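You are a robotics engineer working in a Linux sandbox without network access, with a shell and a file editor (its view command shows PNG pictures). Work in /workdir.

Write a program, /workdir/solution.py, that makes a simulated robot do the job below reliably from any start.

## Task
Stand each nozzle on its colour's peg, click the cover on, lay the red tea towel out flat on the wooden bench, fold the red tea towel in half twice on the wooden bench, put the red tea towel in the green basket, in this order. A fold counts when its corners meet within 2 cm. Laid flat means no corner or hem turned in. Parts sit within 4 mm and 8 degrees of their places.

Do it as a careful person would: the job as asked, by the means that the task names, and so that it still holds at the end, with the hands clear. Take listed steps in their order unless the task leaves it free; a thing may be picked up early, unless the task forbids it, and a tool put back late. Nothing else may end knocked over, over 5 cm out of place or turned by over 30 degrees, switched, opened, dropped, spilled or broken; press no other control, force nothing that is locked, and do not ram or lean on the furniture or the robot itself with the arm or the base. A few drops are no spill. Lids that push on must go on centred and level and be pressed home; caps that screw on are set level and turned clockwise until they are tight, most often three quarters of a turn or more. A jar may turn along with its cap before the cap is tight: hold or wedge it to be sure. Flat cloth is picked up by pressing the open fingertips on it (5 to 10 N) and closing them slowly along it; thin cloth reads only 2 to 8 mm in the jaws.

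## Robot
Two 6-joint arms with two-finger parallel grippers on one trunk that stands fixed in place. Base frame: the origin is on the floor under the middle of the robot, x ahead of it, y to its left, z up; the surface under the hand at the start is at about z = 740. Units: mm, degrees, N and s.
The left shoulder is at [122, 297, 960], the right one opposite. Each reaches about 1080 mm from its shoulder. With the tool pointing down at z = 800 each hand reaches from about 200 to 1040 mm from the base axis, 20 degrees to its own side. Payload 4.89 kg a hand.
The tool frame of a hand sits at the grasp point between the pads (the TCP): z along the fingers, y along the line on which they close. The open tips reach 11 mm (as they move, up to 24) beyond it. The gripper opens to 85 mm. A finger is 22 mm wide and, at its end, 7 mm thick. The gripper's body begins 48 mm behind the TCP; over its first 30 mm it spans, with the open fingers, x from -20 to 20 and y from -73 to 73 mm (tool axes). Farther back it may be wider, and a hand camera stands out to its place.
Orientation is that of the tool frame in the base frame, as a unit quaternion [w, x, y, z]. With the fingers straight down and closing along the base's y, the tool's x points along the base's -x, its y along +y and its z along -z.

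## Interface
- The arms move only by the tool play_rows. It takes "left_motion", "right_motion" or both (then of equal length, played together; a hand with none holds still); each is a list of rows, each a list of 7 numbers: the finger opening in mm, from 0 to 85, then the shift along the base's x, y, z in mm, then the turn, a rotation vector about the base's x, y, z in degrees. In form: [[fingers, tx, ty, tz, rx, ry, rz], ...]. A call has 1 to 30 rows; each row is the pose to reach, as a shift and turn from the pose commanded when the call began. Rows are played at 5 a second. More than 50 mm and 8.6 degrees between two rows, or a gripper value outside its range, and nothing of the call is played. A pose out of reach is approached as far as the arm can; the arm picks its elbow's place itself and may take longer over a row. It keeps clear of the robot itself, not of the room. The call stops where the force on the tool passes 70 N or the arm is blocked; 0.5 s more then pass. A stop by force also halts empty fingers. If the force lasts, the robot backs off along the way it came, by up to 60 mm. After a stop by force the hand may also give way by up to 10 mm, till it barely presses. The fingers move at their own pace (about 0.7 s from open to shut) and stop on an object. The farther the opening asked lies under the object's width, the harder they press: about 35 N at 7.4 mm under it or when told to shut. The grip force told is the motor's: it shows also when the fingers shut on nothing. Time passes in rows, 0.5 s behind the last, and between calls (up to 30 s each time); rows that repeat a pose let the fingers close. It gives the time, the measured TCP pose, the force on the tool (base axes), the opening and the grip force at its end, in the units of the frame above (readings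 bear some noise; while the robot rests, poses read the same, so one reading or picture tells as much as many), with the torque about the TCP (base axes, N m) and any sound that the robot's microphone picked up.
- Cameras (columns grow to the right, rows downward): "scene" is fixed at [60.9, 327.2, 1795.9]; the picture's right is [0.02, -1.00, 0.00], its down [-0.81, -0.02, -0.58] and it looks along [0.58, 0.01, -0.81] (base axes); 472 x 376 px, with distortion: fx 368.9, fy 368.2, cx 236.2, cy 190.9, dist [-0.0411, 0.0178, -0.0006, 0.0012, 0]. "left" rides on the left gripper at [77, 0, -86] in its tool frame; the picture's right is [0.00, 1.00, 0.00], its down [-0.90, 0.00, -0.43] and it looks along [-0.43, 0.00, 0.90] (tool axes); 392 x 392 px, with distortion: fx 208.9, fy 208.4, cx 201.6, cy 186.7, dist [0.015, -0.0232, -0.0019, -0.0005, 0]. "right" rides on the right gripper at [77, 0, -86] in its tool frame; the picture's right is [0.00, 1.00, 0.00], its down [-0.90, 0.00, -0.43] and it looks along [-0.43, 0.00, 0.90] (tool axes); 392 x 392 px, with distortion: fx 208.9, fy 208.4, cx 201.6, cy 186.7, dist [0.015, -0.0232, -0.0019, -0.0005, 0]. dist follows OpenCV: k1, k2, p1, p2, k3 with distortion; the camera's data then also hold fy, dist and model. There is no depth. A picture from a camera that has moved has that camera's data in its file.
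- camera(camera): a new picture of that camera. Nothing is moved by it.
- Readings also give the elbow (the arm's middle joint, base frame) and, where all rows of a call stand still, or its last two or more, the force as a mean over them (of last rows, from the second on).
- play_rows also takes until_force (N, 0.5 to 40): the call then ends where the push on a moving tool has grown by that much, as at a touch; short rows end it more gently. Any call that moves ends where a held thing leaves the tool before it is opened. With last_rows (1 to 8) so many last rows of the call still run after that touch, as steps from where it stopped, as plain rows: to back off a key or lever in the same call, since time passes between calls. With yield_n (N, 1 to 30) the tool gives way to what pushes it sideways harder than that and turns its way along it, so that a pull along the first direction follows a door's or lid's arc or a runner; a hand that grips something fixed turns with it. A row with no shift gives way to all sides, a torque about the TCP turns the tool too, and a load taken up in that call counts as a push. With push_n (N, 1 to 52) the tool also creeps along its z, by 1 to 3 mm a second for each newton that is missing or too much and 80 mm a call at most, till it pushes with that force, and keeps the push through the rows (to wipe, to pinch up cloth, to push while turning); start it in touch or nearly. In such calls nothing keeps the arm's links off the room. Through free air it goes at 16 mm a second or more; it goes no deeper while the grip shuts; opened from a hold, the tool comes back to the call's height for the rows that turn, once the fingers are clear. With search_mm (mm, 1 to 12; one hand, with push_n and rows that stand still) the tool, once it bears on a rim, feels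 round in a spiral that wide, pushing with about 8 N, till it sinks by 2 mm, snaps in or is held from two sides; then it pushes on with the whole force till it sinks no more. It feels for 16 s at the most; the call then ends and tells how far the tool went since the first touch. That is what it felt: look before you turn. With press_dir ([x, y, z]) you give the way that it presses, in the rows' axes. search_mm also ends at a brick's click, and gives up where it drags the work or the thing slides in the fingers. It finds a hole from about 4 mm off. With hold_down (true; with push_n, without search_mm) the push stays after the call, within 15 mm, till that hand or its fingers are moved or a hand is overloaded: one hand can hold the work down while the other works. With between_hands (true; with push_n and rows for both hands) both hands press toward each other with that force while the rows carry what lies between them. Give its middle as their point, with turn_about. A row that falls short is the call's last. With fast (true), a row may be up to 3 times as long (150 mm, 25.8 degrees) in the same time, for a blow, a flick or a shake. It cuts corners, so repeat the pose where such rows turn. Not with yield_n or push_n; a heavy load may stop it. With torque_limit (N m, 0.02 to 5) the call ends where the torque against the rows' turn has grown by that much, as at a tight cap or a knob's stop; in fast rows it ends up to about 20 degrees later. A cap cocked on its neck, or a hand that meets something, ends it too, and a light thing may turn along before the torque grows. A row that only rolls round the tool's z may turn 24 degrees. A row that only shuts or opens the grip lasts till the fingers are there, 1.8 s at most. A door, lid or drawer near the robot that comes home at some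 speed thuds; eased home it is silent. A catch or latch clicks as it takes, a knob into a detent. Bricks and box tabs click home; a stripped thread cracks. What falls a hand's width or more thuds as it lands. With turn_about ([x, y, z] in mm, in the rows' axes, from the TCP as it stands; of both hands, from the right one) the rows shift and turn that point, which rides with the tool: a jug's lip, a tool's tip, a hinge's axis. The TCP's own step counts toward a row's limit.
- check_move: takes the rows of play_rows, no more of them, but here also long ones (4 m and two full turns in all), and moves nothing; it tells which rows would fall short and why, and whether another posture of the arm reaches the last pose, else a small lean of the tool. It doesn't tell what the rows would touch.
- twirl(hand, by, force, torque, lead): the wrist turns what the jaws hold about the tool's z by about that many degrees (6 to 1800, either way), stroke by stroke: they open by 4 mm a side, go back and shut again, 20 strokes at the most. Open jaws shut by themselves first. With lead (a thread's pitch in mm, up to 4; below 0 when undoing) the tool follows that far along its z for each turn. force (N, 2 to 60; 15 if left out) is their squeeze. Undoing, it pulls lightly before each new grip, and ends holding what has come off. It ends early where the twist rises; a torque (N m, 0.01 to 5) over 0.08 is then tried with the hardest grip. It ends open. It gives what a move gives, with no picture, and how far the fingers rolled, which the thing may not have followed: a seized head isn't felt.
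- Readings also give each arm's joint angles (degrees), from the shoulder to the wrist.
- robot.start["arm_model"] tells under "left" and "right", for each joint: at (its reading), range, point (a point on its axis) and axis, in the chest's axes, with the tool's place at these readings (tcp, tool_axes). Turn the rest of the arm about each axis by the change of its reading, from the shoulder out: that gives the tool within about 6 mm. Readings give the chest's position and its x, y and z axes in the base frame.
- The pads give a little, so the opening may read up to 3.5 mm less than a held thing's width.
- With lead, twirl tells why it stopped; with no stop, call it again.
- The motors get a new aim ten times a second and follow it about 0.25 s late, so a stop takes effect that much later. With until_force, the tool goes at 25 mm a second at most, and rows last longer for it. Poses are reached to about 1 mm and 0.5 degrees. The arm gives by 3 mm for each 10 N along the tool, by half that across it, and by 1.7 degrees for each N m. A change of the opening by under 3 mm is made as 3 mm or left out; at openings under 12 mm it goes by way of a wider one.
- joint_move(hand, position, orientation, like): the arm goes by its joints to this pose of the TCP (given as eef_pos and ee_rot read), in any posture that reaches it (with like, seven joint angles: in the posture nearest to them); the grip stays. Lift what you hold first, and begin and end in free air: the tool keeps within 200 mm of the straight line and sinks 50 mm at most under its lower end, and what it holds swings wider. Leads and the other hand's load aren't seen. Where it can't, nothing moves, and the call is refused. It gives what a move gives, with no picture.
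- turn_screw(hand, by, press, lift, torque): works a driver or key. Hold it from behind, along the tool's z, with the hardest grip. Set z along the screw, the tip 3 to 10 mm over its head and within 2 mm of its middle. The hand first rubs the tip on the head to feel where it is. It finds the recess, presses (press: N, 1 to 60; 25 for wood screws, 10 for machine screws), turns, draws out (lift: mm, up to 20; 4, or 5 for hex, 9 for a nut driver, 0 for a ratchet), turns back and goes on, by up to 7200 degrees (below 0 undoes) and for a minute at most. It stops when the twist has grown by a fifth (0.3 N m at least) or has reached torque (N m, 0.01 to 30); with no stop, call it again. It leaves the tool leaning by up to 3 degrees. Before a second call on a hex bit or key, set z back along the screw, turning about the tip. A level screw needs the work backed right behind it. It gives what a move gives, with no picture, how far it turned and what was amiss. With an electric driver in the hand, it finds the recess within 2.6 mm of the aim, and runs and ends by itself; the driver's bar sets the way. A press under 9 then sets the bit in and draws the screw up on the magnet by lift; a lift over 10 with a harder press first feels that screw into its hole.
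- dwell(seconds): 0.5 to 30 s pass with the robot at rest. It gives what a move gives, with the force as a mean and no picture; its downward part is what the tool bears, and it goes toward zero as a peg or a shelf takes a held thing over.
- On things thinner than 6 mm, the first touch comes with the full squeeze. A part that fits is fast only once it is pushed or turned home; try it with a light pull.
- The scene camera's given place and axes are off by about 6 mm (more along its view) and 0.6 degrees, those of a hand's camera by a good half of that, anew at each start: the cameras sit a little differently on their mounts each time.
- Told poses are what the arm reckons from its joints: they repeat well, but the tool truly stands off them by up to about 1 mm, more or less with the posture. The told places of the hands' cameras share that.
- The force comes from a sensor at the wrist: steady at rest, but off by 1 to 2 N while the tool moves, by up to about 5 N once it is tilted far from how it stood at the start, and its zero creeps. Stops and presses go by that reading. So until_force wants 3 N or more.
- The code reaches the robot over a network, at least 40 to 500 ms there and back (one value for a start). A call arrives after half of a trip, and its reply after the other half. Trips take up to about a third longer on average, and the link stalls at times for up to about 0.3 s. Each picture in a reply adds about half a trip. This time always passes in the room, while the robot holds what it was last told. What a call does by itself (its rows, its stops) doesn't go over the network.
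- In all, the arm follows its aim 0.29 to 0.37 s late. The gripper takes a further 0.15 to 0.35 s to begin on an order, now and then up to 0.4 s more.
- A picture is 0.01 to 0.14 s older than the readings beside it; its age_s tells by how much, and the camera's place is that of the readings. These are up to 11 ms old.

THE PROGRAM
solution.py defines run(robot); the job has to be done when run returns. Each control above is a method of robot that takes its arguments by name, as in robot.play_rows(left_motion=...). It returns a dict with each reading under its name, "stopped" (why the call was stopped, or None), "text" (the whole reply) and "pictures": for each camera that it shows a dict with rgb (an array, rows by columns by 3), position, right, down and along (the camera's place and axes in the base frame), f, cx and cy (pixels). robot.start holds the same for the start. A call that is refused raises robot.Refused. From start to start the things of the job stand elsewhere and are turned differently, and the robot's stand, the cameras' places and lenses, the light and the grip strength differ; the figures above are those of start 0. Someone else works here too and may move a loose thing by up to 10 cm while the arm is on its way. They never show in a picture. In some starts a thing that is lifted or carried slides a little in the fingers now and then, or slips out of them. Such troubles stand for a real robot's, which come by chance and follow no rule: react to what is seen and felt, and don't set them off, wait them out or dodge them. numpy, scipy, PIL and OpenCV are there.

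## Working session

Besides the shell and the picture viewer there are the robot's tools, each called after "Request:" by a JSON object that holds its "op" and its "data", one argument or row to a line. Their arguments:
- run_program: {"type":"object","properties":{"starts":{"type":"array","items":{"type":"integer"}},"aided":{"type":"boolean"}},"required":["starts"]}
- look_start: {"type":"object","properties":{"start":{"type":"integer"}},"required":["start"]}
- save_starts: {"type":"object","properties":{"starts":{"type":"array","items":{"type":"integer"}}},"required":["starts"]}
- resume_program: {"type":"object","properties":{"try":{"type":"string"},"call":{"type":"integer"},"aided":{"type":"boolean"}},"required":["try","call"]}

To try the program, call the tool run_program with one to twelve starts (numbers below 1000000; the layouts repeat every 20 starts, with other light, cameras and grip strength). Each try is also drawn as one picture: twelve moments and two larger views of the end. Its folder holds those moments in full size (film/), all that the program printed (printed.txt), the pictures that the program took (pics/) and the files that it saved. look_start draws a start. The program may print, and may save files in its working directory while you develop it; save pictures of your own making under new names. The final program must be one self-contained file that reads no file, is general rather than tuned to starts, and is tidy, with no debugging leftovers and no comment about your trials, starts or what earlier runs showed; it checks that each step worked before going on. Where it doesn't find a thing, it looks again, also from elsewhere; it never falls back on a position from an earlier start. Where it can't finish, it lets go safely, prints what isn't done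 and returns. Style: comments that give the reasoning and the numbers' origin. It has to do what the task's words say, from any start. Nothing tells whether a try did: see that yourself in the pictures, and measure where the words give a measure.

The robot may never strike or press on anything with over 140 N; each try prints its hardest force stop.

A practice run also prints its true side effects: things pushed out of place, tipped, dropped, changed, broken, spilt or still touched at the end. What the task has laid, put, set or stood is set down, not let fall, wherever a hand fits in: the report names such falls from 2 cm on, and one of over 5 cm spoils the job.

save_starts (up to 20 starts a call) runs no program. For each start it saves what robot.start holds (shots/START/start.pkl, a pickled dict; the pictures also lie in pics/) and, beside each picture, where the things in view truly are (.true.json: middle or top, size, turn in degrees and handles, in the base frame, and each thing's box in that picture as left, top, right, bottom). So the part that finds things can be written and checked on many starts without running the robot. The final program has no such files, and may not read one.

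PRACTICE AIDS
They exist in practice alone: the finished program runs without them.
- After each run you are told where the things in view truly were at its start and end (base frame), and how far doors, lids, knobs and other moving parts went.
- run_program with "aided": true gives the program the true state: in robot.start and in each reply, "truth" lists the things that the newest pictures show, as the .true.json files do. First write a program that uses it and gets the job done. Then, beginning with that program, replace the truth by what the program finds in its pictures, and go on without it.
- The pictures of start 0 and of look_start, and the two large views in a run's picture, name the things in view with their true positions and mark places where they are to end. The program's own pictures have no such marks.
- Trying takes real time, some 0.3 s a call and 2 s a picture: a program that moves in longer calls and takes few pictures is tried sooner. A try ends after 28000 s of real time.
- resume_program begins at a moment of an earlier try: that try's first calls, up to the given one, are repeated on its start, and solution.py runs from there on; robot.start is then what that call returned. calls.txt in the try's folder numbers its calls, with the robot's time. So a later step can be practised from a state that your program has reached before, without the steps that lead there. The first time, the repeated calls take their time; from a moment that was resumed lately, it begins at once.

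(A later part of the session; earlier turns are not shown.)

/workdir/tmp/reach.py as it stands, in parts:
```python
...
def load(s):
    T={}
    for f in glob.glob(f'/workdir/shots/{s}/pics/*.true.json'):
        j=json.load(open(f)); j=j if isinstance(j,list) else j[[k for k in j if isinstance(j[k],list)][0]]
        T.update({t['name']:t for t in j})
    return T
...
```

```bash
cd /workdir; cat src/p4_fold.py; cat dev/hook.py dev/mk.sh
```

```text
# ------------------------------------------------------------------------------------------------------ folding
#
# One hand cannot hold a whole hem straight, but it can hold half of one.  So the front hem is doubled first; hung from
# there the towel falls into its first fold, and the same hold then carries that end over for the second.

HOLD = 49.0       # a doubled hem is held this far from its corners: farther and they splay, nearer and the crease flops
STRIP, PACK = np.array([WIDTH / 2, LENGTH]), np.array([WIDTH / 2, LENGTH / 2])


def fold_path(start, goal, top, end):
    """Spots, heights and shares of the way for carrying an edge over: up a quarter ellipse and straight down.

    A rounder descent would peel up too much cloth, and the slack would spring forward when it is let go.
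    """
    shares = np.linspace(0, 1, 13)[1:]
    ahead = np.where(shares < 0.5, (1 - np.cos(np.pi * shares)) / 2, shares)
    heights = np.where(shares < 0.5, top * np.sin(np.pi * shares), np.interp(shares, [0.5, 1], [top, end]))
    return list(zip(start + np.outer(ahead, goal - start), heights, shares))


def hanging_tilt(size):
    """Cloth held off its middle hangs with its centre under the fingers, turned by this angle."""
    return heading([size[1] / 2 - OVERHANG, size[0] / 2 - HOLD])


def front_corners(towel):
    """The flat towel's front corners, told from its sides and rear hem, since they sag where they overhang."""
    sides = [towel.side(sign, 40, 160) for sign in (-1, 1)]
    fronts = towel.corners[:1:-1, 1] - (LENGTH + 1) * towel.lengthwise[1]
    return np.array([foot + inward * front / inward[1] for (foot, inward), front in zip(sides, fronts)])


def far_corner_out(bench, towel):
    """Slide the towel until its far front corner stands out over the edge.  Returns the front corners.

    The near corner stays on the edge, since turning the other one over will drag it some 8 mm out.
    """
    for _ in range(7):
        front, rear = front_corners(towel), towel.corners[2:]
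        slant, lag = P.get('slant', 13) - (front[0, 1] - front[1, 1]), front[1, 1] + P.get('far', 16)
        trace("front", front.ravel())
        if abs(slant) > 5:
            shift = np.array([1.0 * slant, max(6, 4 - lag)])
            bench.draw_side(rear, rear + shift + np.outer([-1, 1], [0, slant / 2]))
        elif lag < -2.5:
            bench.draw_side(rear, rear + [0, 8 - lag])
        elif lag > 2.5:
            bench.draw_side(front, front - [0, lag + 2])
        else:
            break
        towel = bench.towel()
    return front_corners(towel)


def corner_seen(bench, view, sign):
    """The near (-1) or far (1) front corner in a view from the front.

    Seen 60 degrees from above, an overhanging hem seems to stand out as far as it would if it did not droop.
    """
    outline = Towel(Plan(view, bench.zone), least=0.02).outline
    outline = outline[outline[:, 1] < 14]
    if len(outline) < 30:
        raise Failed("the towel's hem was not found")
    tip = outline[np.argmax(outline @ [sign, -1.5])]
    offsets = (outline - tip) * [-sign, 1]
    side = outline[(abs(offsets[:, 0]) < 7) & (abs(offsets[:, 1] - 9) < 5), 0]
    hem = outline[(abs(offsets[:, 0] - 13) < 8) & (abs(offsets[:, 1]) < 8), 1]
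    return np.array([np.median(side) if len(side) else tip[0], np.median(hem) if len(hem) else tip[1]])


def turn_corner_over(bench, front):
    """Take the far front corner and turn it over, like a page, onto the near one."""
    arm, tips = bench.arm, bench.tips
    view = arm.look_down_on(bench.zone.to_base(front[1] - [40, 80]), BENCH + 75, bench.zone.along, 60, CLEAR + 60)
    far = corner_seen(bench, view, 1)
    trace("far", far, front[1])
    far[1] = (far[1] + 2 * front[1, 1]) / 3
    arm.go((arm.commanded + 90 * UP, None), rest=0)
    skew = bench.easy_skew(front[0, 0], 8)
    start = bench.take_hem(far[0] - 20, roll=-180)
    if start is None:
        return False
    rel(bench, 'far')
    mirrored = (start - far) * [-1, 1] + P.get('shift', [-3, 0.5])
    # The turn drags the near corner some 18 mm ahead of it and 8 mm outward, so the hand stops short and looks.
    goal = front[0] + mirrored + P.get('hover', [2, 2])
    held = arm.go(*[tips(spot, height, np.interp(share, [0.7, 1], [LEVEL, 45]), skew * share, roll=-180 * (1 - share))
                    for spot, height, share in fold_path(start, goal, P.get('top', 105), 35)], step=25, rest=2)
    for _ in range(4):
        corner = corner_seen(bench, arm.look(), -1)
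        lag, goal = corner + mirrored - goal, corner + mirrored
        trace("hover", corner, lag)
        if np.hypot(*lag) < 5:
            break
        held &= arm.go(tips(goal, 33, 45, skew), step=10, rest=2)
    held &= arm.go(tips(goal, 15, P.get('pitch', 20), skew), step=10)
    trace("turned", skew, mirrored, corner, held, arm.gap)
    if P.get('peek'): snap('turned'); spread_now(bench.zone, 'held')
    bench.let_go(16)
    return held


def doubled_hem(bench):
    """Slide the half-turned towel until its hem stands out as it should.  Returns the place to hold and its direction.

    The front corners droop, so they are told from the near side and the rear hem, which still lie flat.
    """
    for count in range(5):
        towel = bench.towel()
        foot, inward = towel.side(-1, 90, 370)
        sideward = -left_of(inward)
        across, reach = (towel.outline - foot) @ sideward, (towel.outline - foot) @ inward
        rear = foot + inward * (np.median(reach[(abs(across - 40) < 25) & (reach > 300)]) - 1.5)
        hold = rear - LENGTH * inward + (across[reach < 40].min() + 1 + HOLD) * sideward
        lag = hold[1] + P.get('over', 17)
        trace("cone", rear, inward * 57.3, hold, across[reach < 40].min())
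        if count == 4 or -4 < lag < 3.5:
            break
        if lag > 0:
            spot = hold + 50 * inward + 10 * sideward
            bench.slide(spot, spot - (lag + 3) * inward, sideward, gap=50)
        else:
            spot = rear - 70 * inward + 60 * sideward
            bench.slide(spot, spot + (2 - lag) * inward, sideward, gap=50)
    # The side is bowed a little, so it leans 3 degrees when the hem is square.
    return hold, direction(heading(inward) + 3)


def hang_and_draw_in(bench, start, skew, askew, end):
    """Let the towel hang from the doubled hem, then draw it in over the edge, which sweeps both layers straight."""
    tips, lane, tilt = bench.tips, end[0], hanging_tilt(STRIP)
    # The hand stays flatter than the rising cloth, or the upper corner would be pulled back over the fingers.
    lift = [tips(start + [0, 8], 30, LEVEL, 0, skew), tips(start + [0, 33], 100, LEVEL, 0, askew)]
    lift += [tips((lane, inward), height, pitch, 0, askew)
             for inward, height, pitch in [(60, 280, 30), (40, LENGTH + 24, 55), (-50, LENGTH + 24, 90)]]
    draw = [tips((lane, inward), 40, 90, 0, askew) for inward in (-50, 20)]
    draw += [bench.steep((lane, inward), height, tilt) for inward, height in [(100, 30), (end[1] - 30, 30), (end[1], 12)]]
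    held = bench.arm.go(*lift, step=25, rest=3)
    rel(bench, 'hang')
    held = held and bench.arm.go(*draw, step=20, rest=5)
    rel(bench, 'drawn')
    return held


def carry_over(bench, start, depth):
    """Carry the strip's held end in an arch onto its free end, which the camera measures from the top."""
    arm, tilt = bench.arm, hanging_tilt(STRIP)
    goal = start - (LENGTH - 2 * depth) * direction(90 - tilt)
    rise = fold_path(start, goal, 165, 0)[:6]
    held = arm.go(*[bench.steep(spot, 12 + height, tilt) for spot, height, _ in rise], step=25, rest=2)
    strip = Towel(Plan(arm.look(), bench.zone))
    foot, inward = strip.side(-1, 45, 150)
    lying = strip.outline[strip.outline[:, 1] < 100]
    across, reach = (lying - foot) @ -left_of(inward), (lying - foot) @ inward
    width, end = np.median(across[across > 100]), np.median(reach[(abs(across - HOLD) < 25) & (reach < 80)])
    trace("free end", foot, inward * 57.3, width, end)
    # The bend behind the fingers gives up 14 mm when it is let go.
    goal = foot + inward * (end + depth + P.get('db', -4)) - left_of(inward) * (width / 2 - 70 + HOLD + P.get('da', 0))
    fall = fold_path(start, goal + 15 * inward, 177, 22)[6:] + [(goal, 17, 1)]
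    held &= arm.go(*[bench.tips(spot, height, np.interp(share, [0.5, 0.95], [90, 25]), 90 - heading(inward))
                     for spot, height, share in fall], step=25, rest=2)
    trace("goal", goal); rel(bench, 'down')
    bench.let_go(12)
    return held


def fold_twice(bench, towel):
    front = far_corner_out(bench, bench.draw_in(towel, 0))
    if not turn_corner_over(bench, front):
        raise Failed("page turn")
    hold, inward = doubled_hem(bench)
    along, square = hold[0] - hold[1] * inward[0], 90 - heading(inward)
    skew = bench.easy_skew(along, square)
    start = bench.take_hem(along, skew, scoop=True)
    if start is None:
        raise Failed("hem")
    rel(bench, 'held')
    depth = start[1] - hold[1]
    trace("hem skew", skew, square, depth)
    end = np.array([bench.zone.tray + 125, LENGTH - depth + 5])
    hang_and_draw_in(bench, start, skew, skew - square, end)
    carry_over(bench, end, depth)
    return bench.towel()


# ------------------------------------------------------------------------------------------------------- basket

def into_basket(bench, front, basket):
    """Take the folded towel by its open end and lay it along the basket, far end first."""
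    arm, tilt = bench.arm, hanging_tilt(PACK)
    # Turned 6 degrees and set 10 mm toward the robot it still lies on the floor, and asks less of the arm's reach.
    lengthwise = direction(heading(basket.lengthwise) - P.get('yaw', 4))
    centre, yaw = basket.centre - 8 * basket.crosswise, 90 - heading(lengthwise) + tilt

    def route(skew):
        return [bench.tips(centre + ahead * direction(90 - yaw), height, pitch, yaw, skew - tilt) for ahead, height, pitch in
                [(90, 290, 30), (105, 245, 30), (90, 205, 30), (50, 165, 30), (-65, 60, 50), (-88, 30, 55)]]

    skew = next((skew for skew in range(0, 30, 5) if all(arm.reaches(*pose) for pose in route(skew))), 30)
    skew = bench.easy_skew(front[0, 0] + HOLD, skew)
    start = bench.take_hem(front[0, 0] + HOLD, skew)
    lift = [bench.tips(start + [0, inward], height, pitch, tilt, skew - tilt)
            for inward, height, pitch in [(15, 55, 45), (120, 210, 50), (160, 290, 45)]]
    held = arm.go(*lift, *route(skew)[:2], step=25, rest=5)
    scene_shot(bench.zone, "over", basket.centre)
    held = held and arm.go(*route(skew)[2:], step=15)
    trace("laid", skew, held, arm.gap, arm.force, arm.position - route(skew)[-1][0], arm.reply["left_joint angles"])
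    scene_shot(bench.zone, "down", basket.centre)
    arm.grip(16)
    back = arm.commanded - 45 * arm.axes[:, 2]
    arm.go((back, None), (back + 120 * UP, None), step=15, rest=0)


np.set_printoptions(precision=1, suppress=True, linewidth=200)
import os, sys, pickle
_ARM = []; _N = [0]; _T = {}; _B = {}
def trace(*a):
    def f(x):
        return ('%.2f' % x) if isinstance(x, float) else x
    print('[%.0f]' % (_ARM[0].reply['clock'] if _ARM else 0), *map(f, a), file=open('trace.txt', 'a'))
def start_no():
    return int(os.getcwd().split('start')[-1])
_init = Arm.__init__
def _init2(self, robot, hand):
    _init(self, robot, hand)
    if hand == 'left': _ARM[:] = [self]
Arm.__init__ = _init2
def _look2(self):
    rep = self.robot.camera(camera=self.hand)
    _T.clear(); _T.update({t['name']: t for t in rep.get('truth') or []}); _B.update(_T)
    return View(rep['pictures'][self.hand], self.mount)
Arm.look = _look2
def _dump(view, z, o, tag):
    cv2.imwrite('v%02d.jpg' % _N[0], o)
    pickle.dump(dict(picture=view.picture, mount=_ARM[0].mount, zone=(z.origin, z.inward, z.tray), truth=dict(_T), tag=tag), open('v%02d.pkl' % _N[0], 'wb'))
    _N[0] += 1
_tinit = Towel.__init__
def _tinit2(t, plan, **k):
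    _tinit(t, plan, **k); z = plan.zone; tag = sys._getframe(2).f_code.co_name[:9]
    o = plan.rgb[:, :, ::-1].copy(); o[plan.cloth & (t.depth < 1.5)] = (0, 255, 0)
    px = lambda q: (int(q[1] - z.FIRST[1]), int(q[0] - z.FIRST[0]))
    txt = '%s %.2f' % (tag, t.share); w = _T.get('red tea towel')
    if w:
        c = z.to_local(w['own_corners'])
        for i, q in enumerate(c):
            cv2.circle(o, px(q), 4, (255, 0, 0), -1); cv2.putText(o, str(i), px(q + [-6, 4]), 0, 0.9, (255, 0, 0), 2)
        txt += ' T%.2f z%d' % (w['lies_open'], w['top_z'] - 740)
        trace('TOWEL', _N[0], tag, c.round().astype(int).tolist(), [int(q[2] - 740) for q in w['own_corners']], w['lies_open'], int(w['top_z'] - 740), 'seen %.3f %.0f %.0f' % (t.share, t.length, t.width), t.corners.round().astype(int).tolist())
    else:
        trace('TOWEL', _N[0], tag, 'seen %.3f %.0f %.0f' % (t.share, t.length, t.width), t.corners.round().astype(int).tolist())
    o = o[80:620, 20:660].copy(); cv2.putText(o, txt, (28, 525), 0, 1.1, (0, 255, 255), 2)
    _dump(plan.view, z, o, tag)
Towel.__init__ = _tinit2
_binit = Basket.__init__
def _binit2(b, view, z):
    pickle.dump(dict(picture=view.picture, mount=_ARM[0].mount, zone=(z.origin, z.inward, z.tray), truth=dict(_T)), open('b%03d.pkl' % _ARM[0].reply['clock'], 'wb'))
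    _binit(b, view, z); w = _T.get('towel basket'); be = _B.get('wooden bench')
    trace('BASKET', b.centre, np.array(b.size), w and b.centre - z.to_local(w['top']), w and wrap(heading(b.lengthwise @ z.axes) - w['yaw'] - 90, 180), 'zone', be and (z.origin - be['top'][:2]) @ direction(np.array([45., -45.])).T, wrap(z.inward), z.tray)
Basket.__init__ = _binit2
def snap(tag, rgb=None):
    "a hand picture into the v series"
    v = _ARM[0].look(); o = cv2.resize(v.rgb[30:361, :, ::-1], (640, 540), interpolation=cv2.INTER_CUBIC)
    cv2.putText(o, tag, (28, 525), 0, 1.1, (0, 255, 255), 2); cv2.imwrite('v%02d.jpg' % _N[0], o)
    pickle.dump(dict(picture=v.picture, mount=_ARM[0].mount, truth=dict(_T), tag=tag), open('v%02d.pkl' % _N[0], 'wb')); _N[0] += 1
    return v
def scene_shot(zone, tag, local=(0, 200)):
    rep = _ARM[0].robot.camera(camera='scene'); p = rep['pictures']['scene']; T = {t['name']: t for t in rep.get('truth') or []}
    w = T.get('red tea towel')
    if w: trace('SCENE', tag, np.c_[zone.to_local(w['own_corners']), np.array(w['own_corners'])[:, 2] - 740].round().astype(int).tolist())
    v = View(p, np.zeros(6)); u, w = v.pixels(at(zone.to_base(local), 780)).astype(int)
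    o = cv2.resize(p['rgb'][max(w - 72, 0):w + 72, max(u - 85, 0):u + 85, ::-1], (640, 540), interpolation=cv2.INTER_CUBIC)
    cv2.putText(o, tag, (28, 525), 0, 1.1, (0, 255, 255), 2)
    cv2.imwrite('v%02d.jpg' % _N[0], o); _N[0] += 1
P = {}
def spread_now(z, tag, origin=0):
    w = _T.get('red tea towel')
    if not w: return
    c = np.array(w['own_corners'])
    trace('SPREAD', tag, '%.0f %.0f' % (distance(c[:, None, :2], c[:, :2]).max(), distance(c[:, None], c).max()), np.c_[z.to_local(c) - origin, c[:, 2] - 740].round().astype(int).tolist(), w['lies_open'], int(w['top_z'] - 740))
_move = Arm.move
def _move2(self, *w, **k):
    st = _move(self, *w, **k); goal = np.asarray(w[-1][0], float)
    if not k.get('until_force') and not k.get('push_n') and k.get('rest', 1) and (st or distance(self.position, goal) > 8):
        trace('SHORT', sys._getframe(2).f_code.co_name, st, self.position - goal, self.reply[self.hand + '_joint angles'], self.reply['text'][-200:].replace('\n', ' '))
    return st
Arm.move = _move2
def rel(bench, tag):
    "true corners from the fingertips, in the zone's axes"
    arm = bench.arm; T = {t['name']: t for c in ('left',) for t in arm.robot.camera(camera=c).get('truth') or []}
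    w = T.get('red tea towel'); tip = arm.position + 24 * arm.axes[:, 2]
    if w:
        c = np.array(w['own_corners']) - tip; trace('REL', tag, np.c_[c[:, :2] @ bench.zone.axes.T, c[:, 2]].round().astype(int).tolist())


def guarded(f):
    def g(robot):
        try: f(robot)
        except Exception:
            import traceback; trace('CRASH', traceback.format_exc()[-500:].replace('\n', ' | '))
    return g
cd /workdir; cat src/p*.py dev/hook.py ${1:+dev/$1.py} > solution.py; python3 -m py_compile solution.py
```

```bash
cd /workdir; cat src/p1_case.py
```

```text
# ------------------------------------------------------------------------------------------- nozzles and cover

# Sizes of the parts, measured in close pictures.  Profiles are (height, radius) from the foot up.
TRAY = BENCH + 4.0
CASE_FLOOR = TRAY + 16.0
CASE_RADIUS = 65.0
RING = 38.8                                             # the six pegs stand on a ring of this radius
PEG = [(0, 16.0), (0.1, 10.0), (26, 3.0)]               # on its coloured disc
NOZZLE = [(0, 15.5), (8, 15.5), (10, 14.0), (44, 6.0)]
COVER_HEIGHT = 81.0                                     # with the knob
KNOB_RADIUS, KNOB_HEIGHT = 12.0, 16.0

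# Hue range and least saturation of each paint; wood and the steel tray stay under a saturation of 0.45.
PAINTS = {"red": (-20, 9, 0.42), "orange": (10, 32, 0.55), "yellow": (37, 70, 0.45),
          "green": (95, 175, 0.28), "blue": (200, 242, 0.35), "purple": (250, 330, 0.28)}


def paint_blobs(view, colour):
    """Masks of the separate patches of one paint."""
    low, high, saturation = PAINTS[colour]
    hsv = view.hsv()
    mask = ((hsv[..., 0] - low) % 360 < high - low) & (hsv[..., 1] > saturation) & (hsv[..., 2] > 0.1)
    labels, count = ndimage.label(ndimage.binary_opening(mask))
    sizes = np.bincount(labels.ravel())
    blobs = []
    for label in range(1, count + 1):
        if 30 < sizes[label] < 9000:
            # The parts are nearly convex, and the hull takes in a nozzle's dark mouth.
            hull = cv2.convexHull(cv2.findNonZero((labels == label).astype(np.uint8)))
            blob = cv2.fillConvexPoly(np.zeros(mask.shape, np.uint8), hull, 1) > 0
            if sizes[label] > 0.6 * blob.sum():
                blobs.append(blob)
    return blobs


def middle_of(mask):
    moments = cv2.moments(mask.astype(np.float32))
    return np.array([moments["m10"], moments["m01"]]) / max(moments["m00"], 1e-9)


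def silhouette(view, foot, profile, axis=UP):
    """How a turned solid with its foot at this point looks in the view."""
    across = unit(np.cross(axis, [0.6, 0.8, 0.001]))
    ring = direction(np.arange(0, 360, 12)) @ np.array([across, np.cross(axis, across)])
    rims = [view.pixels(foot + height * np.asarray(axis) + radius * ring) for height, radius in profile]
    fine = np.zeros([3 * size for size in view.rgb.shape[:2]], np.uint8)
    for pair in zip(rims, rims[1:]):
        hull = cv2.convexHull(np.round((np.vstack(pair) * 3 + 1) * 16).astype(np.int32))
        cv2.fillConvexPoly(fine, hull, 255, shift=4)
    return cv2.resize(fine, view.rgb.shape[1::-1], interpolation=cv2.INTER_AREA).astype(np.float32) / 255


def overlap(model, mask):
    return float(np.minimum(model, mask).sum() / max(np.maximum(model, mask).sum(), 1))


def fit_upright(view, blob, z, profile):
    """Where an upright solid on the plane z stands if the blob is its picture, and how well the shapes agree."""
    seen = view.on_plane(middle_of(blob), z + 10)
    xy = seen.copy()
    for _ in range(3):
        model = silhouette(view, at(xy, z), profile)
        if model.sum() < 10:
            return xy, 0.0
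        xy = xy + seen - view.on_plane(middle_of(model), z + 10)
    return xy, overlap(silhouette(view, at(xy, z), profile), blob)


def disc_centre(view, xy):
    """Centre a guess on the rim of a peg's disc, where the colour changes fastest toward the white floor."""
    rgb = view.rgb.astype(np.float32) + 4
    tint = rgb / rgb.sum(axis=2, keepdims=True)
    spokes, radii = direction(np.arange(0, 360, 10)), np.arange(12.0, 20.1, 0.5)
    for _ in range(4):
        samples = view.sample(tint, at(xy + radii[None, :, None] * spokes[:, None], CASE_FLOOR))
        change = (np.diff(samples, axis=1) ** 2).sum(axis=2) + 1e-12
        rim = change @ (radii[1:] - 0.25) / change.sum(axis=1)
        xy = xy + 2 * (rim - rim.mean()) @ spokes / len(spokes)
    return xy


class Case:
    """The case as one view shows it: its `centre` and each colour's `peg`."""

    def __init__(self, view, blobs):
        self.view = view
        self.seen = {colour: fit_upright(view, blob, CASE_FLOOR, PEG)[0] for colour, blob in blobs.items()}
        self.from_above = distance(view.position[:2], np.mean(list(self.seen.values()), axis=0)) < 25
        if self.from_above:
            self.seen = {colour: disc_centre(view, xy) for colour, xy in self.seen.items()}
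        self.centre = np.mean(list(self.seen.values()), axis=0)
        # The pegs make a regular hexagon, which averages out the error of each.
        angles = {colour: heading(xy - self.centre) for colour, xy in self.seen.items()}
        phase = heading(direction(6 * np.array(list(angles.values()))).sum(axis=0)) / 6
        self.peg = {colour: self.centre + RING * direction(angle - wrap(angle - phase, 60))
                    for colour, angle in angles.items()}
        self.error = max(distance(self.peg[colour], self.seen[colour]) for colour in self.peg)

    def mouth(self, colour):
        """Brightness at the place of a seated nozzle's tip, over that of the paint round it."""
        value = self.view.hsv()[..., 2]
        tip = np.array([circle(self.peg[colour], CASE_FLOOR + NOZZLE[-1][0], radius) for radius in (0.5, 1.5, 2.5)])
        paint = circle(self.peg[colour], CASE_FLOOR + 10, 12.5)[None]
        return float(np.percentile(self.view.sample(value, tip), 20) / np.median(self.view.sample(value, paint)))

    def empty(self):
        """Colours with no nozzle seated: a nozzle shows its dark mouth, where a bare peg is as bright as its disc."""
        return [colour for colour in PAINTS if self.mouth(colour) > 0.65]


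def case_in(view):
    """Six patches of different paints on a ring of the right size, or None."""
    blobs = {colour: sorted(paint_blobs(view, colour), key=np.sum, reverse=True) for colour in PAINTS}
    if not all(blobs.values()):
        return None
    spots = {colour: np.array([view.on_plane(middle_of(blob), CASE_FLOOR + 8) for blob in found])
             for colour, found in blobs.items()}
    best = None
    for four in itertools.product(*(spots[colour] for colour in ("yellow", "green", "blue", "purple"))):
        rough = np.mean(four, axis=0)
        if distance(four, rough).max() > 1.5 * RING:
            continue
        # Of each paint take the largest patch there; the pale rim of the orange disc can pass for red.
        chosen = {colour: blobs[colour][np.argmax(distance(spots[colour], rough) < 1.7 * RING)] for colour in PAINTS}
        case = Case(view, chosen)
        # The leaflet's drawing of the case stands high over the bench, so its ring comes out too wide.
        if case.error < (best.error if best else 6):
            best = case
    return best


SURVEY = BENCH + 340.0     # the fingers pass over the leaflet, the tallest thing on the bench (265 mm)
CLEAR = BENCH + 120.0      # the fingers pass over the cover on its case (90 mm)


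def search_places(arm):
    """Places all over the arm's reach; a picture from the survey height covers some 600 mm."""
    return [arm.axis + reach * direction(angle)
            for reach, angle in [(450, -22), (450, 15), (650, -15), (480, -45), (650, 15), (450, 50)]]


def measure_case(arm, near, yaw=None, z=CLEAR + 25):
    """The case from straight above, if it is about there."""
    yaw = arm.outward(near) if yaw is None else yaw
    for _ in range(3):
        # The picture ends 16 degrees behind the vertical, so stand back a little to keep every tip in it.
        case = case_in(arm.look_down_on(near - 6 * direction(yaw), z, yaw))
        if case is None or case.from_above:
            return case
        near = case.centre
    return None


def find_case(arm, near=None, yaw=None):
    """Measure the case where it last was, or else search for it from high up."""
    case = None if near is None else measure_case(arm, near, yaw)
    for place in search_places(arm):
        if case:
            break
        rough = case_in(arm.look_down_on(place, SURVEY, height=SURVEY))
        case = rough and measure_case(arm, rough.centre)
    if case is None:
        raise Failed("the nozzle case was not found")
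    return case


def calibrate(arm, case):
    """Find how the camera sits on its mount (some 3 mm off its told place) from four views of the pegs.

    Turning the hand round the case tells the camera's shift, and a second height tells its tilt.
    """
    middle = arm.outward(case.centre)
    cases = [case] + [measure_case(arm, case.centre, middle + turn, z)
                      for z, turn in [(CLEAR + 10, 95), (CLEAR + 130, 30), (CLEAR + 10, -75)]]
    cases = [other for other in cases if other and distance(other.centre, case.centre) < 15]
    colours = list(PAINTS)
    pixels = [other.view.pixels(at([other.seen[colour] for colour in colours], CASE_FLOOR)) for other in cases]

    def misfit(values):
        mount, pegs = values[:6], at(values[6:].reshape(6, 2), CASE_FLOOR)
        errors = [(View(other.view.picture, mount).pixels(pegs) - seen).ravel() / 0.4
                  for other, seen in zip(cases, pixels)]
        return np.concatenate(errors + [mount / [3, 3, 3, 0.4, 0.4, 0.4]])

    guess = np.concatenate([arm.mount] + [case.peg[colour] for colour in colours])
    fit = least_squares(misfit, guess, loss="soft_l1")
    arm.mount = fit.x[:6]
    trace("calibration", arm.mount, len(cases), np.sqrt(np.mean(fit.fun ** 2)) * 0.4, fit.x[6:].reshape(6, 2).mean(0),
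          distance(fit.x[6:].reshape(6, 2), fit.x[6:].reshape(6, 2).mean(0)))


def loose_nozzles(view, colour, case, least):
    """Places outside the case where the view may show the nozzle of this colour standing."""
    blobs, places = paint_blobs(view, colour), []
    for blob in blobs:
        xy, agreement = fit_upright(view, blob, TRAY, NOZZLE)
        if agreement > least and CASE_RADIUS + 8 < distance(xy, case.centre) < 450:
            # A red check of the towel has others round it; a nozzle stands alone.
            around = silhouette(view, at(xy, TRAY + 10), [(0, 42), (1, 42)]) > 0.5
            if sum((other & around).any() for other in blobs) == 1:
                places.append(xy)
    return places


def agreed(sightings):
    """A place that two views give alike.  What is drawn on the leaflet stands higher and shifts between views."""
    for first, second in itertools.combinations(sightings, 2):
        for p, q in itertools.product(first, second):
            if distance(p, q) < 5:
                return (p + q) / 2
    return None


def find_cover(views, case, near=None):
    """The clear cover shows by its edges only: search for the centre round which its circles fit all views."""
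    rims = [(TRAY, CASE_RADIUS, 1.0), (TRAY + COVER_HEIGHT, KNOB_RADIUS, 0.6),
            (TRAY + COVER_HEIGHT - KNOB_HEIGHT, KNOB_RADIUS, 0.4)]
    middle, half = (case.centre, 380) if near is None else (near, 120)
    steps = np.arange(-half, half + 1.0)
    grid = middle + np.stack(np.meshgrid(steps, steps), axis=-1)
    score = np.zeros(grid.shape[:2], np.float32)
    for view in views:
        grey = np.log(cv2.cvtColor(view.rgb, cv2.COLOR_RGB2GRAY).astype(np.float32) + 8)
        for z, radius, weight in rims:
            plan = cv2.GaussianBlur(view.sample(grey, at(grid, z)), (0, 0), 1.5)
            dx, dy = cv2.Sobel(plan, -1, 1, 0) / 8, cv2.Sobel(plan, -1, 0, 1) / 8
            # Edge directions with doubled angles, so that light-to-dark and dark-to-light count alike; faint
            # edges count nearly as much as strong ones.
            strength = dx * dx + dy * dy + 0.006 ** 2
            span = np.arange(-radius - 4, radius + 5)
            x, y = np.meshgrid(span, span)
            band = np.exp(-0.5 * (np.hypot(x, y) - radius) ** 2)
            band *= weight / band.sum() / np.maximum(x * x + y * y, 1)
            score += cv2.filter2D((dx * dx - dy * dy) / strength, -1, band * (x * x - y * y))
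            score += cv2.filter2D(2 * dx * dy / strength, -1, band * 2 * x * y)
    score[distance(grid, case.centre) < 2 * CASE_RADIUS - 8] = 0
    peak = np.unravel_index(np.argmax(score), score.shape)
    return grid[peak], float(score[peak] / len(views))


def grasp_yaw(arm, xy, obstacles):
    """The heading that keeps the open fingers and their links farthest from (centre, radius) obstacles."""
    def room(yaw):
        hand = xy + np.outer([-55, -30, 30, 55], direction(yaw + 90))
        return min([distance(hand, centre).min() - radius for centre, radius in obstacles] + [45])
    middle = arm.outward(xy)
    return max(middle + np.arange(-90, 90, 5), key=lambda yaw: room(yaw) - 0.02 * abs(yaw - middle))


def survey_tray(arm, case, colours):
    """Places of the loose nozzles and of the cover.  Views are added round the case until all are seen twice."""
    back = unit(arm.axis - case.centre)
    views, sightings = [], {colour: [] for colour in colours}
    # The camera looks ahead, so it stands on the robot's side of what it is to see.
    for nearer, side in [(190, 60), (190, -60), (90, 0), (270, 0), (140, 150), (140, -170), (0, -70), (0, 70)]:
        place = case.centre + nearer * back + side * left_of(back)
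        place = arm.axis + unit(place - arm.axis) * max(distance(place, arm.axis), 300)
        views.append(arm.look_down_on(place, SURVEY - 30, gap=85, height=SURVEY - 30))
        for colour in colours:
            sightings[colour].append(loose_nozzles(views[-1], colour, case, 0.52))
        places = {colour: agreed(sightings[colour]) for colour in colours}
        places = {colour: xy for colour, xy in places.items() if xy is not None}
        cover, score = find_cover(views[-2:], case)
        trace("survey", list(places), cover, score)
        if len(views) > 1 and len(places) == len(colours) and score > 0.9:
            break
    return places, cover


def pick_nozzle(arm, colour, xy, yaw, case):
    """Take the nozzle by its foot, the only part of it that is not a cone.  Returns whether it is held."""
    gap = 42.0
    for turn in (0, 90, 45):
        axes = downward(arm.easy_yaw(xy, yaw + turn))
        arm.travel(at(xy, TRAY + 100), axes, CLEAR, gap)
        # It may have been moved while the arm was on its way.
        seen = [place for place in loose_nozzles(arm.look(), colour, case, 0.68) if distance(place, xy) < 10]
        if not seen:
            return False
        trace(colour, "nozzle", seen[0], distance(seen[0], xy))
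        xy = seen[0]
        # The foot is only 8 mm high, so feel for the surface.  An early touch is the tray's rim or a neighbour.
        touch = at(xy, TRAY + tip_reach(gap))
        arm.move((touch + 55 * UP, axes), (touch + 11 * UP, axes), step=20)
        arm.move((touch - 8 * UP, axes), step=3, rest=0, until_force=4)
        trace("touch", arm.position - touch)
        if arm.position[2] < touch[2] + 2:
            arm.move((at(xy, arm.position[2] + 2.5), axes), rest=0)
            if 26 < arm.grip(20) < 33:
                return True
            arm.grip(gap)
    return False


def place_nozzle(arm, colour, case):
    """Lower the held nozzle over its peg.  Returns the case as last seen."""
    def yaw():
        # The nozzles leave 8 mm between neighbours, so one finger goes inside the ring and one outside.
        return arm.easy_yaw(case.centre, heading(case.peg[colour] - case.centre) + 90)

    case = find_case(arm, case.centre, yaw())
    trace("case", case.centre, case.error, np.array([case.mouth(c) * 10 for c in PAINTS]), arm.gap)
    if arm.gap < 26:
        return case
    axes = downward(yaw())
    seat = at(case.peg[colour], CASE_FLOOR + 1 + tip_reach(31))
    arm.travel(seat + 45 * UP, axes, CLEAR - 20)
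    arm.move((seat + 14 * UP, axes), step=15)
    arm.move((seat - 4 * UP, axes), step=3, rest=0, until_force=4)
    trace("set", arm.position - seat, arm.gap)
    arm.grip(41)
    arm.move((arm.position + 55 * UP, None), step=20, rest=0)
    return case


def stand_nozzles(arm):
    """Returns the filled case and where the cover was seen."""
    case = find_case(arm)
    calibrate(arm, case)
    case = find_case(arm, case.centre)
    for _ in range(4):
        places, cover = survey_tray(arm, case, case.empty())
        for colour in list(places):
            xy = places.pop(colour)
            obstacles = [(other, 16) for other in places.values()] + [(cover, CASE_RADIUS), (case.centre, 45)]
            if pick_nozzle(arm, colour, xy, grasp_yaw(arm, xy, obstacles), case):
                case = place_nozzle(arm, colour, case)
        case = find_case(arm, case.centre)
        trace("case", case.centre, case.error, np.array([case.mouth(c) * 10 for c in PAINTS]))
        if not case.empty():
            return case, cover
    raise Failed("no nozzle stands on these pegs: " + ", ".join(case.empty()))


def locate_cover(arm, case, near):
    """The loose cover from straight above.  If it is not where it was seen, the tray is surveyed again."""
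    for _ in range(5):
        cover, score = find_cover([arm.look_down_on(near, CLEAR + 40, gap=60)], case, near)
        trace("cover", cover, score)
        if score > 0.8 and distance(cover, near) < 6:
            return cover
        near = cover if score > 0.6 else survey_tray(arm, case, [])[1]
    raise Failed("the cover was not found")


def take_knob(arm, xy, foot):
    """Grip the knob of the cover whose rim stands at the height `foot`.  Returns whether it is held."""
    yaw = arm.outward(xy)
    knob = at(xy, foot + COVER_HEIGHT - KNOB_HEIGHT + 2 + tip_reach(2 * KNOB_RADIUS))
    # Each grip centres the cover along the line on which the fingers close, so two at right angles centre it fully.
    arm.travel(knob, downward(yaw + 45), CLEAR + 10, gap=45)
    arm.grip(15)
    arm.grip(45)
    arm.go((knob, downward(yaw - 45)))
    return holds_knob(arm.grip(0))


def holds_knob(gap):
    return abs(gap - 2 * KNOB_RADIUS) < 4


def press_cover(arm, case):
    """Set the held cover on the case and press it home.  Returns whether its catch was heard to snap."""
    # The cover's rim rides 9.5 mm over the tray on the case's catch, which takes about 30 N.
    seat = at(case.centre, TRAY + 9.5 + COVER_HEIGHT - KNOB_HEIGHT + 2 + tip_reach(2 * KNOB_RADIUS))
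    arm.go((seat + 14 * UP, None), step=12)
    arm.move((seat - 8 * UP, None), step=3, until_force=5)
    trace("cover touch", arm.position - seat, arm.gap)
    if arm.position[2] > seat[2] + 3.5:
        return False
    for push in (20, 36, 45):
        arm.play([(0, arm.commanded, arm.axes)] * 7, push_n=push)
        trace("push", push, arm.position - seat, arm.force, arm.reply.get("heard"))
        if "snap" in str(arm.reply.get("heard")):
            return True
    return False


def click_cover(arm, case, near):
    """Carry the cover over the nozzles and click it on."""
    for _ in range(3):
        near = locate_cover(arm, case, near)
        if take_knob(arm, near, TRAY):
            break
        arm.grip(45)
    else:
        raise Failed("the cover could not be picked up")
    lifted = arm.commanded[2] + 75      # the rim clears the nozzles' tips, 60 mm over the tray
    for _ in range(3):
        arm.go((at(arm.commanded[:2], lifted), None), step=15)
        arm.go((at(case.centre, lifted), None), step=25)
        arm.look()
        if holds_knob(arm.gap) and press_cover(arm, case):
            arm.grip(45)
            arm.go((at(arm.commanded[:2], CLEAR + 30), None), rest=0)
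            return
    raise Failed("the cover did not click on")


def park(arm):
    """Draw the idle hand up and back along its own arm, out of the other one's way."""
    goal = arm.axis + 400 * unit(arm.position[:2] - arm.axis)
    arm.travel(at(goal, SURVEY + 30), arm.axes, SURVEY + 30)
```

```bash
cd /workdir; for f in t2.py t3.py t4.py rs.py g8.py q.py v2.sh calls.py snaps.py pics.py; do echo "--- $f"; cat dev/$f; done; cat tmp/t.py; ls; ls shots | head -30
```

```text
--- t2.py
def finish(bench, towel, pushed=0):
    spread_now(bench.zone, 'folded'); trace('pack', towel.length, towel.width)
    if towel.length > 260 or towel.width > 190: return
    if pushed: bench.shift_basket(bench.basket(), -pushed)
    basket = bench.basket()
    towel, front = bench.overhang(bench.towel(), -50, OVERHANG + 3); spread_now(bench.zone, 'slid')
    into_basket(bench, front, basket)
    basket = bench.basket(); snap('end'); spread_now(bench.zone, 'END', basket.centre)

def run(robot):
    arm = Arm(robot, "left")
    park(Arm(robot, "right"))
    case = find_case(arm); calibrate(arm, case); case = find_case(arm, case.centre)
    bench = Bench(arm, case)
    pushed = bench.make_room()
    towel = lay_flat(bench)
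    P.update(peek=1)
    finish(bench, fold_twice(bench, towel), pushed)
--- t3.py
@guarded
def run(robot):
    arm = Arm(robot, "left")
    park(Arm(robot, "right"))
    case = find_case(arm); calibrate(arm, case); case = find_case(arm, case.centre)
    bench = Bench(arm, case)
    pushed = bench.make_room()
    towel = lay_flat(bench)
    P.update(peek=1)
    towel = fold_twice(bench, towel)
    spread_now(bench.zone, 'folded'); trace('pack', towel.length, towel.width)
--- t4.py
@guarded
def run(robot):
    arm = Arm(robot, "left"); park(Arm(robot, "right"))
    b = Bench.__new__(Bench); b.arm = arm
    for o in [(606,604),(676,533),(641,498),(712,639),(641,710),(606,745),(676,674)]:
        b.zone = Zone(o, -45.)
        arm.travel(at(b.zone.to_base([-13, 215]), OVERVIEW), downward(45), OVERVIEW)
        row = []
        for a in range(-150, 101, 25):
            row.append(next((k for k in range(48, -12, -4) if arm.can_go(*b.way_to_front(a), *[b.tips((a - 15, bb), 0, LEVEL, 0, k) for bb in (-60, 10)])), -99))
        trace(o, row)
--- rs.py
import glob, json
def resumed(robot, run=None):
    run = run or json.load(open('/workdir/tmp/queue.json'))['v'][0]['run']
    "a Bench rebuilt from the last plan of an earlier try, and the next variant of the queue"
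    arm = Arm(robot, 'left'); fs = sorted(glob.glob('/workdir/runs/%s_start%d/v*.pkl' % (run, start_no())))
    d = [d for d in (pickle.load(open(f, 'rb')) for f in fs) if 'zone' in d][-1]
    arm.mount = d['mount']; bench = Bench.__new__(Bench); bench.arm = arm; bench.zone = Zone(*d['zone'])
    bench.case = np.array([bench.zone.tray - 85, 277.])
    n = int(os.getcwd().split('/')[-1][:3]); q = json.load(open('/workdir/tmp/queue.json'))
    v = q['v'][(n - q['first']) % len(q['v'])]; trace('VARIANT', v)
    return bench, v
--- g8.py
far_corner_out = lambda bench, towel: front_corners(towel)
Bench.draw_in = lambda self, towel, middle: towel
@guarded
def run(robot):
    bench, v = resumed(robot); P.update(v, peek=1)
    towel = fold_twice(bench, bench.towel()); spread_now(bench.zone, 'folded'); trace('pack', towel.length, towel.width)
--- q.py
"usage: q.py test 'python list of dicts' : build solution.py and set the queue of variants for the next resumes"
import sys,json,glob,os
n=max(int(os.path.basename(d)[:3]) for d in glob.glob('/workdir/runs/*'))+1
json.dump(dict(first=n,v=eval(sys.argv[2])),open('/workdir/tmp/queue.json','w'))
os.system('cd /workdir; cat src/p*.py dev/hook.py dev/rs.py dev/%s.py > solution.py; python3 -m py_compile solution.py'%sys.argv[1]); print('first',n)
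--- v2.sh
cd /workdir; for r in "$@"; do for d in runs/${r}_start*; do echo "= $d"; grep -hE "VARIANT|far|hover|turned|cone|hem skew|REL (held|down)|SHORT|SPREAD f|CRASH" $d/trace.txt | grep -v TOWEL | sed -e 's/^\[[0-9]*\] //' -e 's/, /,/g' -e 's/REL \([a-z]*\) \[\[[^]]*\],\[[^]]*\],/\1 /' -e 's/  */ /g' | cut -c1-${W:-100} | tr '\n' ';'; echo; done; done; python3 dev/tab.py "$@"
--- calls.py
"usage: calls.py run pattern [nth] : the call number at which the nth matching trace line was written"
import sys,glob,re
for d in sorted(glob.glob(f'/workdir/runs/{sys.argv[1]}_start*'),key=lambda d:int(d.split('start')[-1])):
    L=[l for l in open(d+'/trace.txt') if re.search(sys.argv[2],l)]; k=int(sys.argv[3]) if len(sys.argv)>3 else 0
    if len(L)<=max(k,0): continue
    t=float(L[k][1:L[k].index(']')]); C=[l.split() for l in open(d+'/calls.txt')]
    c=[x for x in C if x[3]=='play_rows' and float(x[1])<t+0.6][-1]; print(d.split('/')[-1],c[0],c[1])
--- snaps.py
"usage: snaps.py x0 x1 y0 y1 scale percol run/start/view ... : raw picture crops"
import sys,pickle,cv2,numpy as np
x0,x1,y0,y1=map(int,sys.argv[1:5]); s=float(sys.argv[5]); n=int(sys.argv[6]); ims=[]
for it in sys.argv[7:]:
    r,st,v=it.split('/'); d=pickle.load(open(f'/workdir/runs/{r}_start{st}/v{int(v):02d}.pkl','rb'))
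    im=cv2.resize(d['picture']['rgb'][y0:y1,x0:x1,::-1],None,fx=s,fy=s,interpolation=cv2.INTER_CUBIC)
    cv2.putText(im,it+' '+d['tag'],(3,14),0,.5,(0,255,255),1); ims.append(im)
while len(ims)%n: ims.append(ims[0]*0)
M=np.vstack([np.hstack(ims[i:i+n]) for i in range(0,len(ims),n)]); cv2.imwrite('/workdir/tmp/a.png',M); print(M.shape)
--- pics.py
"usage: pics.py scale run/start:first-last ... : rows of v pictures"
import sys,glob,cv2,numpy as np,os
sc=float(sys.argv[1]); rows=[]
for it in sys.argv[2:]:
    d,r=it.split(':'); run,st=d.split('/'); ims=[]
    idx=[i for part in r.split(',') for i in range(int(part.split('-')[0]),int(part.split('-')[-1])+1)]
    for i in idx:
        f=f'/workdir/runs/{run}_start{st}/v{i:02d}.jpg'
        if os.path.exists(f):
            im=cv2.resize(cv2.imread(f),(640,540)); cv2.putText(im,f'{d}/{i}',(5,34),0,1.2,(255,255,0),3); ims.append(cv2.resize(im,None,fx=sc,fy=sc,interpolation=cv2.INTER_AREA))
    rows.append(ims)
h,w=rows[0][0].shape[:2]; M=np.zeros((h*len(rows),w*max(map(len,rows)),3),np.uint8)
for y,r in enumerate(rows):
    for x,i in enumerate(r): M[y*h:y*h+h,x*w:x*w+w]=i
cv2.imwrite('/workdir/tmp/a.png',M); print(M.shape)
import sys,pickle,glob,json,types,os
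for f in sorted(glob.glob('/workdir/src/p*.py')): exec(open(f).read())
trace=lambda *a:None; np.set_printoptions(precision=0,suppress=True)
for s in range(20):
    st=pickle.load(open(f'shots/{s}/start.pkl','rb')); T={}
    for f in glob.glob(f'shots/{s}/**/*.true.json',recursive=True):
        j=json.load(open(f)); j=j if isinstance(j,list) else j.get('things',j)
        T.update({t['name']:t for t in j})
    arm=Arm(types.SimpleNamespace(start=st),'left'); o=np.array(T['nozzle tray']['middle'][:2])-[511,231]+[606,604]
    z=Zone(o,-45.); b=Bench.__new__(Bench); b.zone=z; b.arm=arm
    if 'towel basket' not in T: print(s,'nobasket',o); continue
    c=z.to_local(T['towel basket']['top']); h=wrap(T['towel basket']['yaw']+90+45,180)
    lw=direction(90-h); cw=-left_of(lw); near=c[0]-25-(BASKET_SIZE/2-25)@np.abs([cw[0],lw[0]])
    tilt=hanging_tilt(PACK); out=[]
    for pull in (0,30):
        l2=direction(heading(lw)-4); centre=c-8*cw-[pull,0]; yaw=90-heading(l2)+tilt
        route=lambda skew:[b.tips(centre+a*direction(90-yaw),hh,p,yaw,skew-tilt) for a,hh,p in [(90,290,30),(105,245,30),(90,205,30),(50,165,30),(-65,60,50),(-88,30,55)]]
        out.append(next((k for k in range(-10,60,2) if all(arm.reaches(*p) for p in route(k))),99))
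    print(s,'origin',o,'basket',c,'turn %d near %d'%(h,near),'skew',out)
__pycache__
dev
old
pics
runs
shots
solution.py
src
start0
tmp
0
1
10
11
12
13
14
15
16
17
18
19
2
3
4
5
6
7
8
9
```

```bash
cd /workdir; sed -i "s/T\['nozzle tray'\]\['middle'\]/T['nozzle tray'].get('middle',T['nozzle tray'].get('top'))/" tmp/t.py; python3 tmp/t.py; for d in runs/076_start*; do echo $d; grep -E "BASKET|room|SPREAD folded|pack" $d/trace.txt | cut -c1-200; done
```

```text
runs/076_start0
[38] BASKET [341.7 214.2] [243.7 310.5] [2.1 1.3] -0.92 zone [ -29.5 -398.4] -45.65 -152.00
[38] room -152.00 172.68 9.32
[49] BASKET [349.3 215.8] [244.5 310.1] [1.9 0.9] -0.62 zone [ -29.5 -398.4] -45.65 -152.00
[318] SPREAD folded 7 14 [[-141, 11, 1], [-136, 14, 3], [-140, 17, 5], [-142, 17, 14]] 0.26 25
[318] pack 221.73 150.98
runs/076_start1
[34] BASKET [345.6 217.3] [247.1 308.5] [-0.3  0.3] 0.47 zone [ -25.4 -397.3] -44.87 -153.00
[34] room -153.00 201.02 -20.02
[274] SPREAD folded 9 15 [[-137, 10, 1], [-131, 10, 3], [-133, 14, 4], [-136, 17, 15]] 0.26 25
[274] pack 220.81 150.07
runs/076_start13
[37] BASKET [345.  202.5] [249.1 309.9] [ 1.3 -0.3] 0.23 zone [ -32.5 -399.5] -45.03 -149.00
[37] room -149.00 216.30 -31.30
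[290] SPREAD folded 7 13 [[-138, 13, 1], [-131, 14, 3], [-134, 13, 6], [-134, 12, 13]] 0.26 25
[290] pack 225.49 151.22
runs/076_start16
[35] BASKET [296.6 204.4] [243.7 309. ] [ 3.  -1.2] 0.40 zone [ -31.4 -399.5] -44.75 -148.00
[35] room -148.00 143.97 42.03
[47] BASKET [338.2 205.8] [246.9 309.3] [ 2.9 -0.7] 0.40 zone [ -31.4 -399.5] -44.75 -148.00
[289] SPREAD folded 5 12 [[-136, 7, 1], [-132, 7, 3], [-136, 5, 5], [-137, 8, 13]] 0.26 25
[289] pack 226.07 151.41
runs/076_start19
[34] BASKET [256.3 180.9] [240.6 308.5] [-0.7  0.5] -0.57 zone [ -25.7 -397.6] -45.01 -153.00
[34] room -153.00 123.98 57.02
[45] BASKET [312.8 182.1] [244.3 308. ] [-0.8  0.2] 0.38 zone [ -25.7 -397.6] -45.01 -153.00
[279] SPREAD folded 14 15 [[-138, 19, 3], [-126, 12, 2], [-132, 15, 4], [-135, 15, 13]] 0.26 27
[279] pack 225.88 149.32
runs/076_start3
[41] BASKET [400.5 232.6] [254.7 309.7] [3.  1.4] 0.68 zone [ -29.9 -397.5] -44.81 -150.00
[41] room -150.00 272.32 -88.32
[287] SPREAD folded 5 12 [[-135, 11, 1], [-130, 13, 3], [-131, 9, 5], [-133, 12, 13]] 0.26 26
[287] pack 223.72 149.96
runs/076_start5
[36] BASKET [307.4 216.1] [246.6 310.4] [1.7 0.3] -0.67 zone [ -31.7 -399.6] -45.12 -149.00
[36] room -149.00 183.65 1.35
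[262] SPREAD folded 13 16 [[-142, 24, 1], [-130, 19, 2], [-137, 24, 4], [-142, 21, 12]] 0.25 28
[262] pack 227.97 150.43
runs/076_start9
[33] BASKET [357.2 207. ] [246.8 308.5] [0.3 0.7] -0.03 zone [ -26.8 -399.3] -45.00 -152.00
[33] room -152.00 192.59 -10.59
[233] SPREAD folded 26 26 [[-143, 23, 2], [-121, 8, 1], [-135, 17, 5], [-135, 8, 13]] 0.26 27
[233] pack 231.70 155.69Traceback (most recent call last):
  File "/workdir/tmp/t.py", line 9, in <module>
    arm=Arm(types.SimpleNamespace(start=st),'left'); o=np.array(T['nozzle tray'].get('middle',T['nozzle tray'].get('top'))[:2])-[511,231]+[606,604]
                                                                ~~~~~~~~~~~~~~~~~~~~~~~~~~~~~~~~~~~~~~~~~~~~~~~~~~~~~~~~~~^^^^
TypeError: 'NoneType' object is not subscriptable
```

```bash
cd /workdir; python3 - <<'E'
import glob,json
for s in (0,3):
    T={}
    for f in glob.glob(f'shots/{s}/**/*.true.json',recursive=True):
        j=json.load(open(f)); j=j if isinstance(j,list) else j.get('things',j)
        T.update({t['name']:t for t in j})
    for k in T:
        if 'tray' in k or 'basket' in k or 'bench' in k or 'towel' in k or 'leaf' in k or 'case' in k: print(s,json.dumps(T[k])[:600])
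    print(list(T))
E
```

```text
0 {"name": "case cover", "centre": [504.0, 334.0, 784.0], "size": [130.0, 130.0, 81.0], "yaw": -135.0, "tilt": 0, "foot_top_z": [744.0, 825.0], "box": [90, 124, 167, 197]}
0 {"name": "red tea towel", "centre": [741.0, 460.0, 759.0], "corners": [[775.0, 358.0, 756.0], [851.0, 420.0, 741.0], [749.0, 606.0, 741.0], [620.0, 506.0, 757.0]], "top_z": 800.0, "own_corners": [[838.0, 461.0, 741.0], [822.0, 387.0, 741.0], [622.0, 502.0, 741.0], [749.0, 606.0, 741.0]], "lies_open": 0.26, "box": [157, 206, 255, 285]}
0 {"name": "wooden bench", "top": [890.0, 327.0, 740.0], "size": [1190.0, 790.0], "yaw": -135.0}
0 {"name": "towel basket", "top": [979.0, 673.0, 744.0], "size": [208.0, 278.0], "yaw": -162.0}
0 {"name": "nozzle leaflet", "centre": [830.0, -63.0, 873.0], "size": [420.0, 193.0, 265.0], "yaw": -139.0, "tilt": 0, "foot_top_z": [740.0, 1005.0], "box": [-25, 220, 52, 404]}
0 {"name": "nozzle tray", "centre": [511.0, 231.0, 746.0], "size": [290.0, 310.0, 13.0], "yaw": -135.0, "tilt": 0, "foot_top_z": [740.0, 753.0], "box": [-16, 34, 187, 233]}
0 {"name": "nozzle case", "centre": [614.0, 224.0, 765.0], "size": [130.0, 130.0, 42.0], "yaw": -135.0, "tilt": 0, "foot_top_z": [744.0, 786.0], "box": [61, 177, 122, 230]}
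['red piping nozzle', 'orange piping nozzle', 'yellow piping nozzle', 'green piping nozzle', 'blue piping nozzle', 'purple piping nozzle', 'case cover', 'red tea towel', 'wooden bench', 'towel basket', 'nozzle leaflet', 'nozzle tray', 'nozzle case']
3 {"name": "case cover", "centre": [504.0, 334.0, 784.0], "size": [130.0, 130.0, 81.0], "yaw": -135.0, "tilt": 0, "foot_top_z": [744.0, 825.0], "box": [26, 49, 116, 133]}
3 {"name": "red tea towel", "centre": [741.0, 460.0, 759.0], "corners": [[775.0, 358.0, 756.0], [851.0, 420.0, 741.0], [749.0, 606.0, 741.0], [620.0, 506.0, 757.0]], "top_z": 800.0, "own_corners": [[838.0, 461.0, 741.0], [822.0, 387.0, 741.0], [622.0, 502.0, 741.0], [749.0, 606.0, 741.0]], "lies_open": 0.26, "box": [117, 152, 220, 239]}
3 {"name": "wooden bench", "top": [890.0, 327.0, 740.0], "size": [1190.0, 790.0], "yaw": -135.0}
3 {"name": "towel basket", "top": [1032.0, 706.0, 744.0], "size": [208.0, 278.0], "yaw": -139.0}
3 {"name": "nozzle leaflet", "centre": [855.0, -64.0, 873.0], "size": [420.0, 193.0, 265.0], "yaw": -138.0, "tilt": 0, "foot_top_z": [740.0, 1005.0], "box": [-25, 211, 58, 313]}
3 {"name": "nozzle case", "centre": [614.0, 224.0, 765.0], "size": [130.0, 130.0, 42.0], "yaw": -135.0, "tilt": 0, "foot_top_z": [744.0, 786.0], "box": [9, 118, 76, 179]}
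3 {"name": "nozzle tray", "centre": [511.0, 231.0, 746.0], "size": [290.0, 310.0, 13.0], "yaw": -135.0, "tilt": 0, "foot_top_z": [740.0, 753.0], "box": [-25, -40, 138, 195]}
['red piping nozzle', 'orange piping nozzle', 'yellow piping nozzle', 'green piping nozzle', 'blue piping nozzle', 'purple piping nozzle', 'case cover', 'red tea towel', 'wooden bench', 'towel basket', 'nozzle leaflet', 'nozzle case', 'nozzle tray']
```

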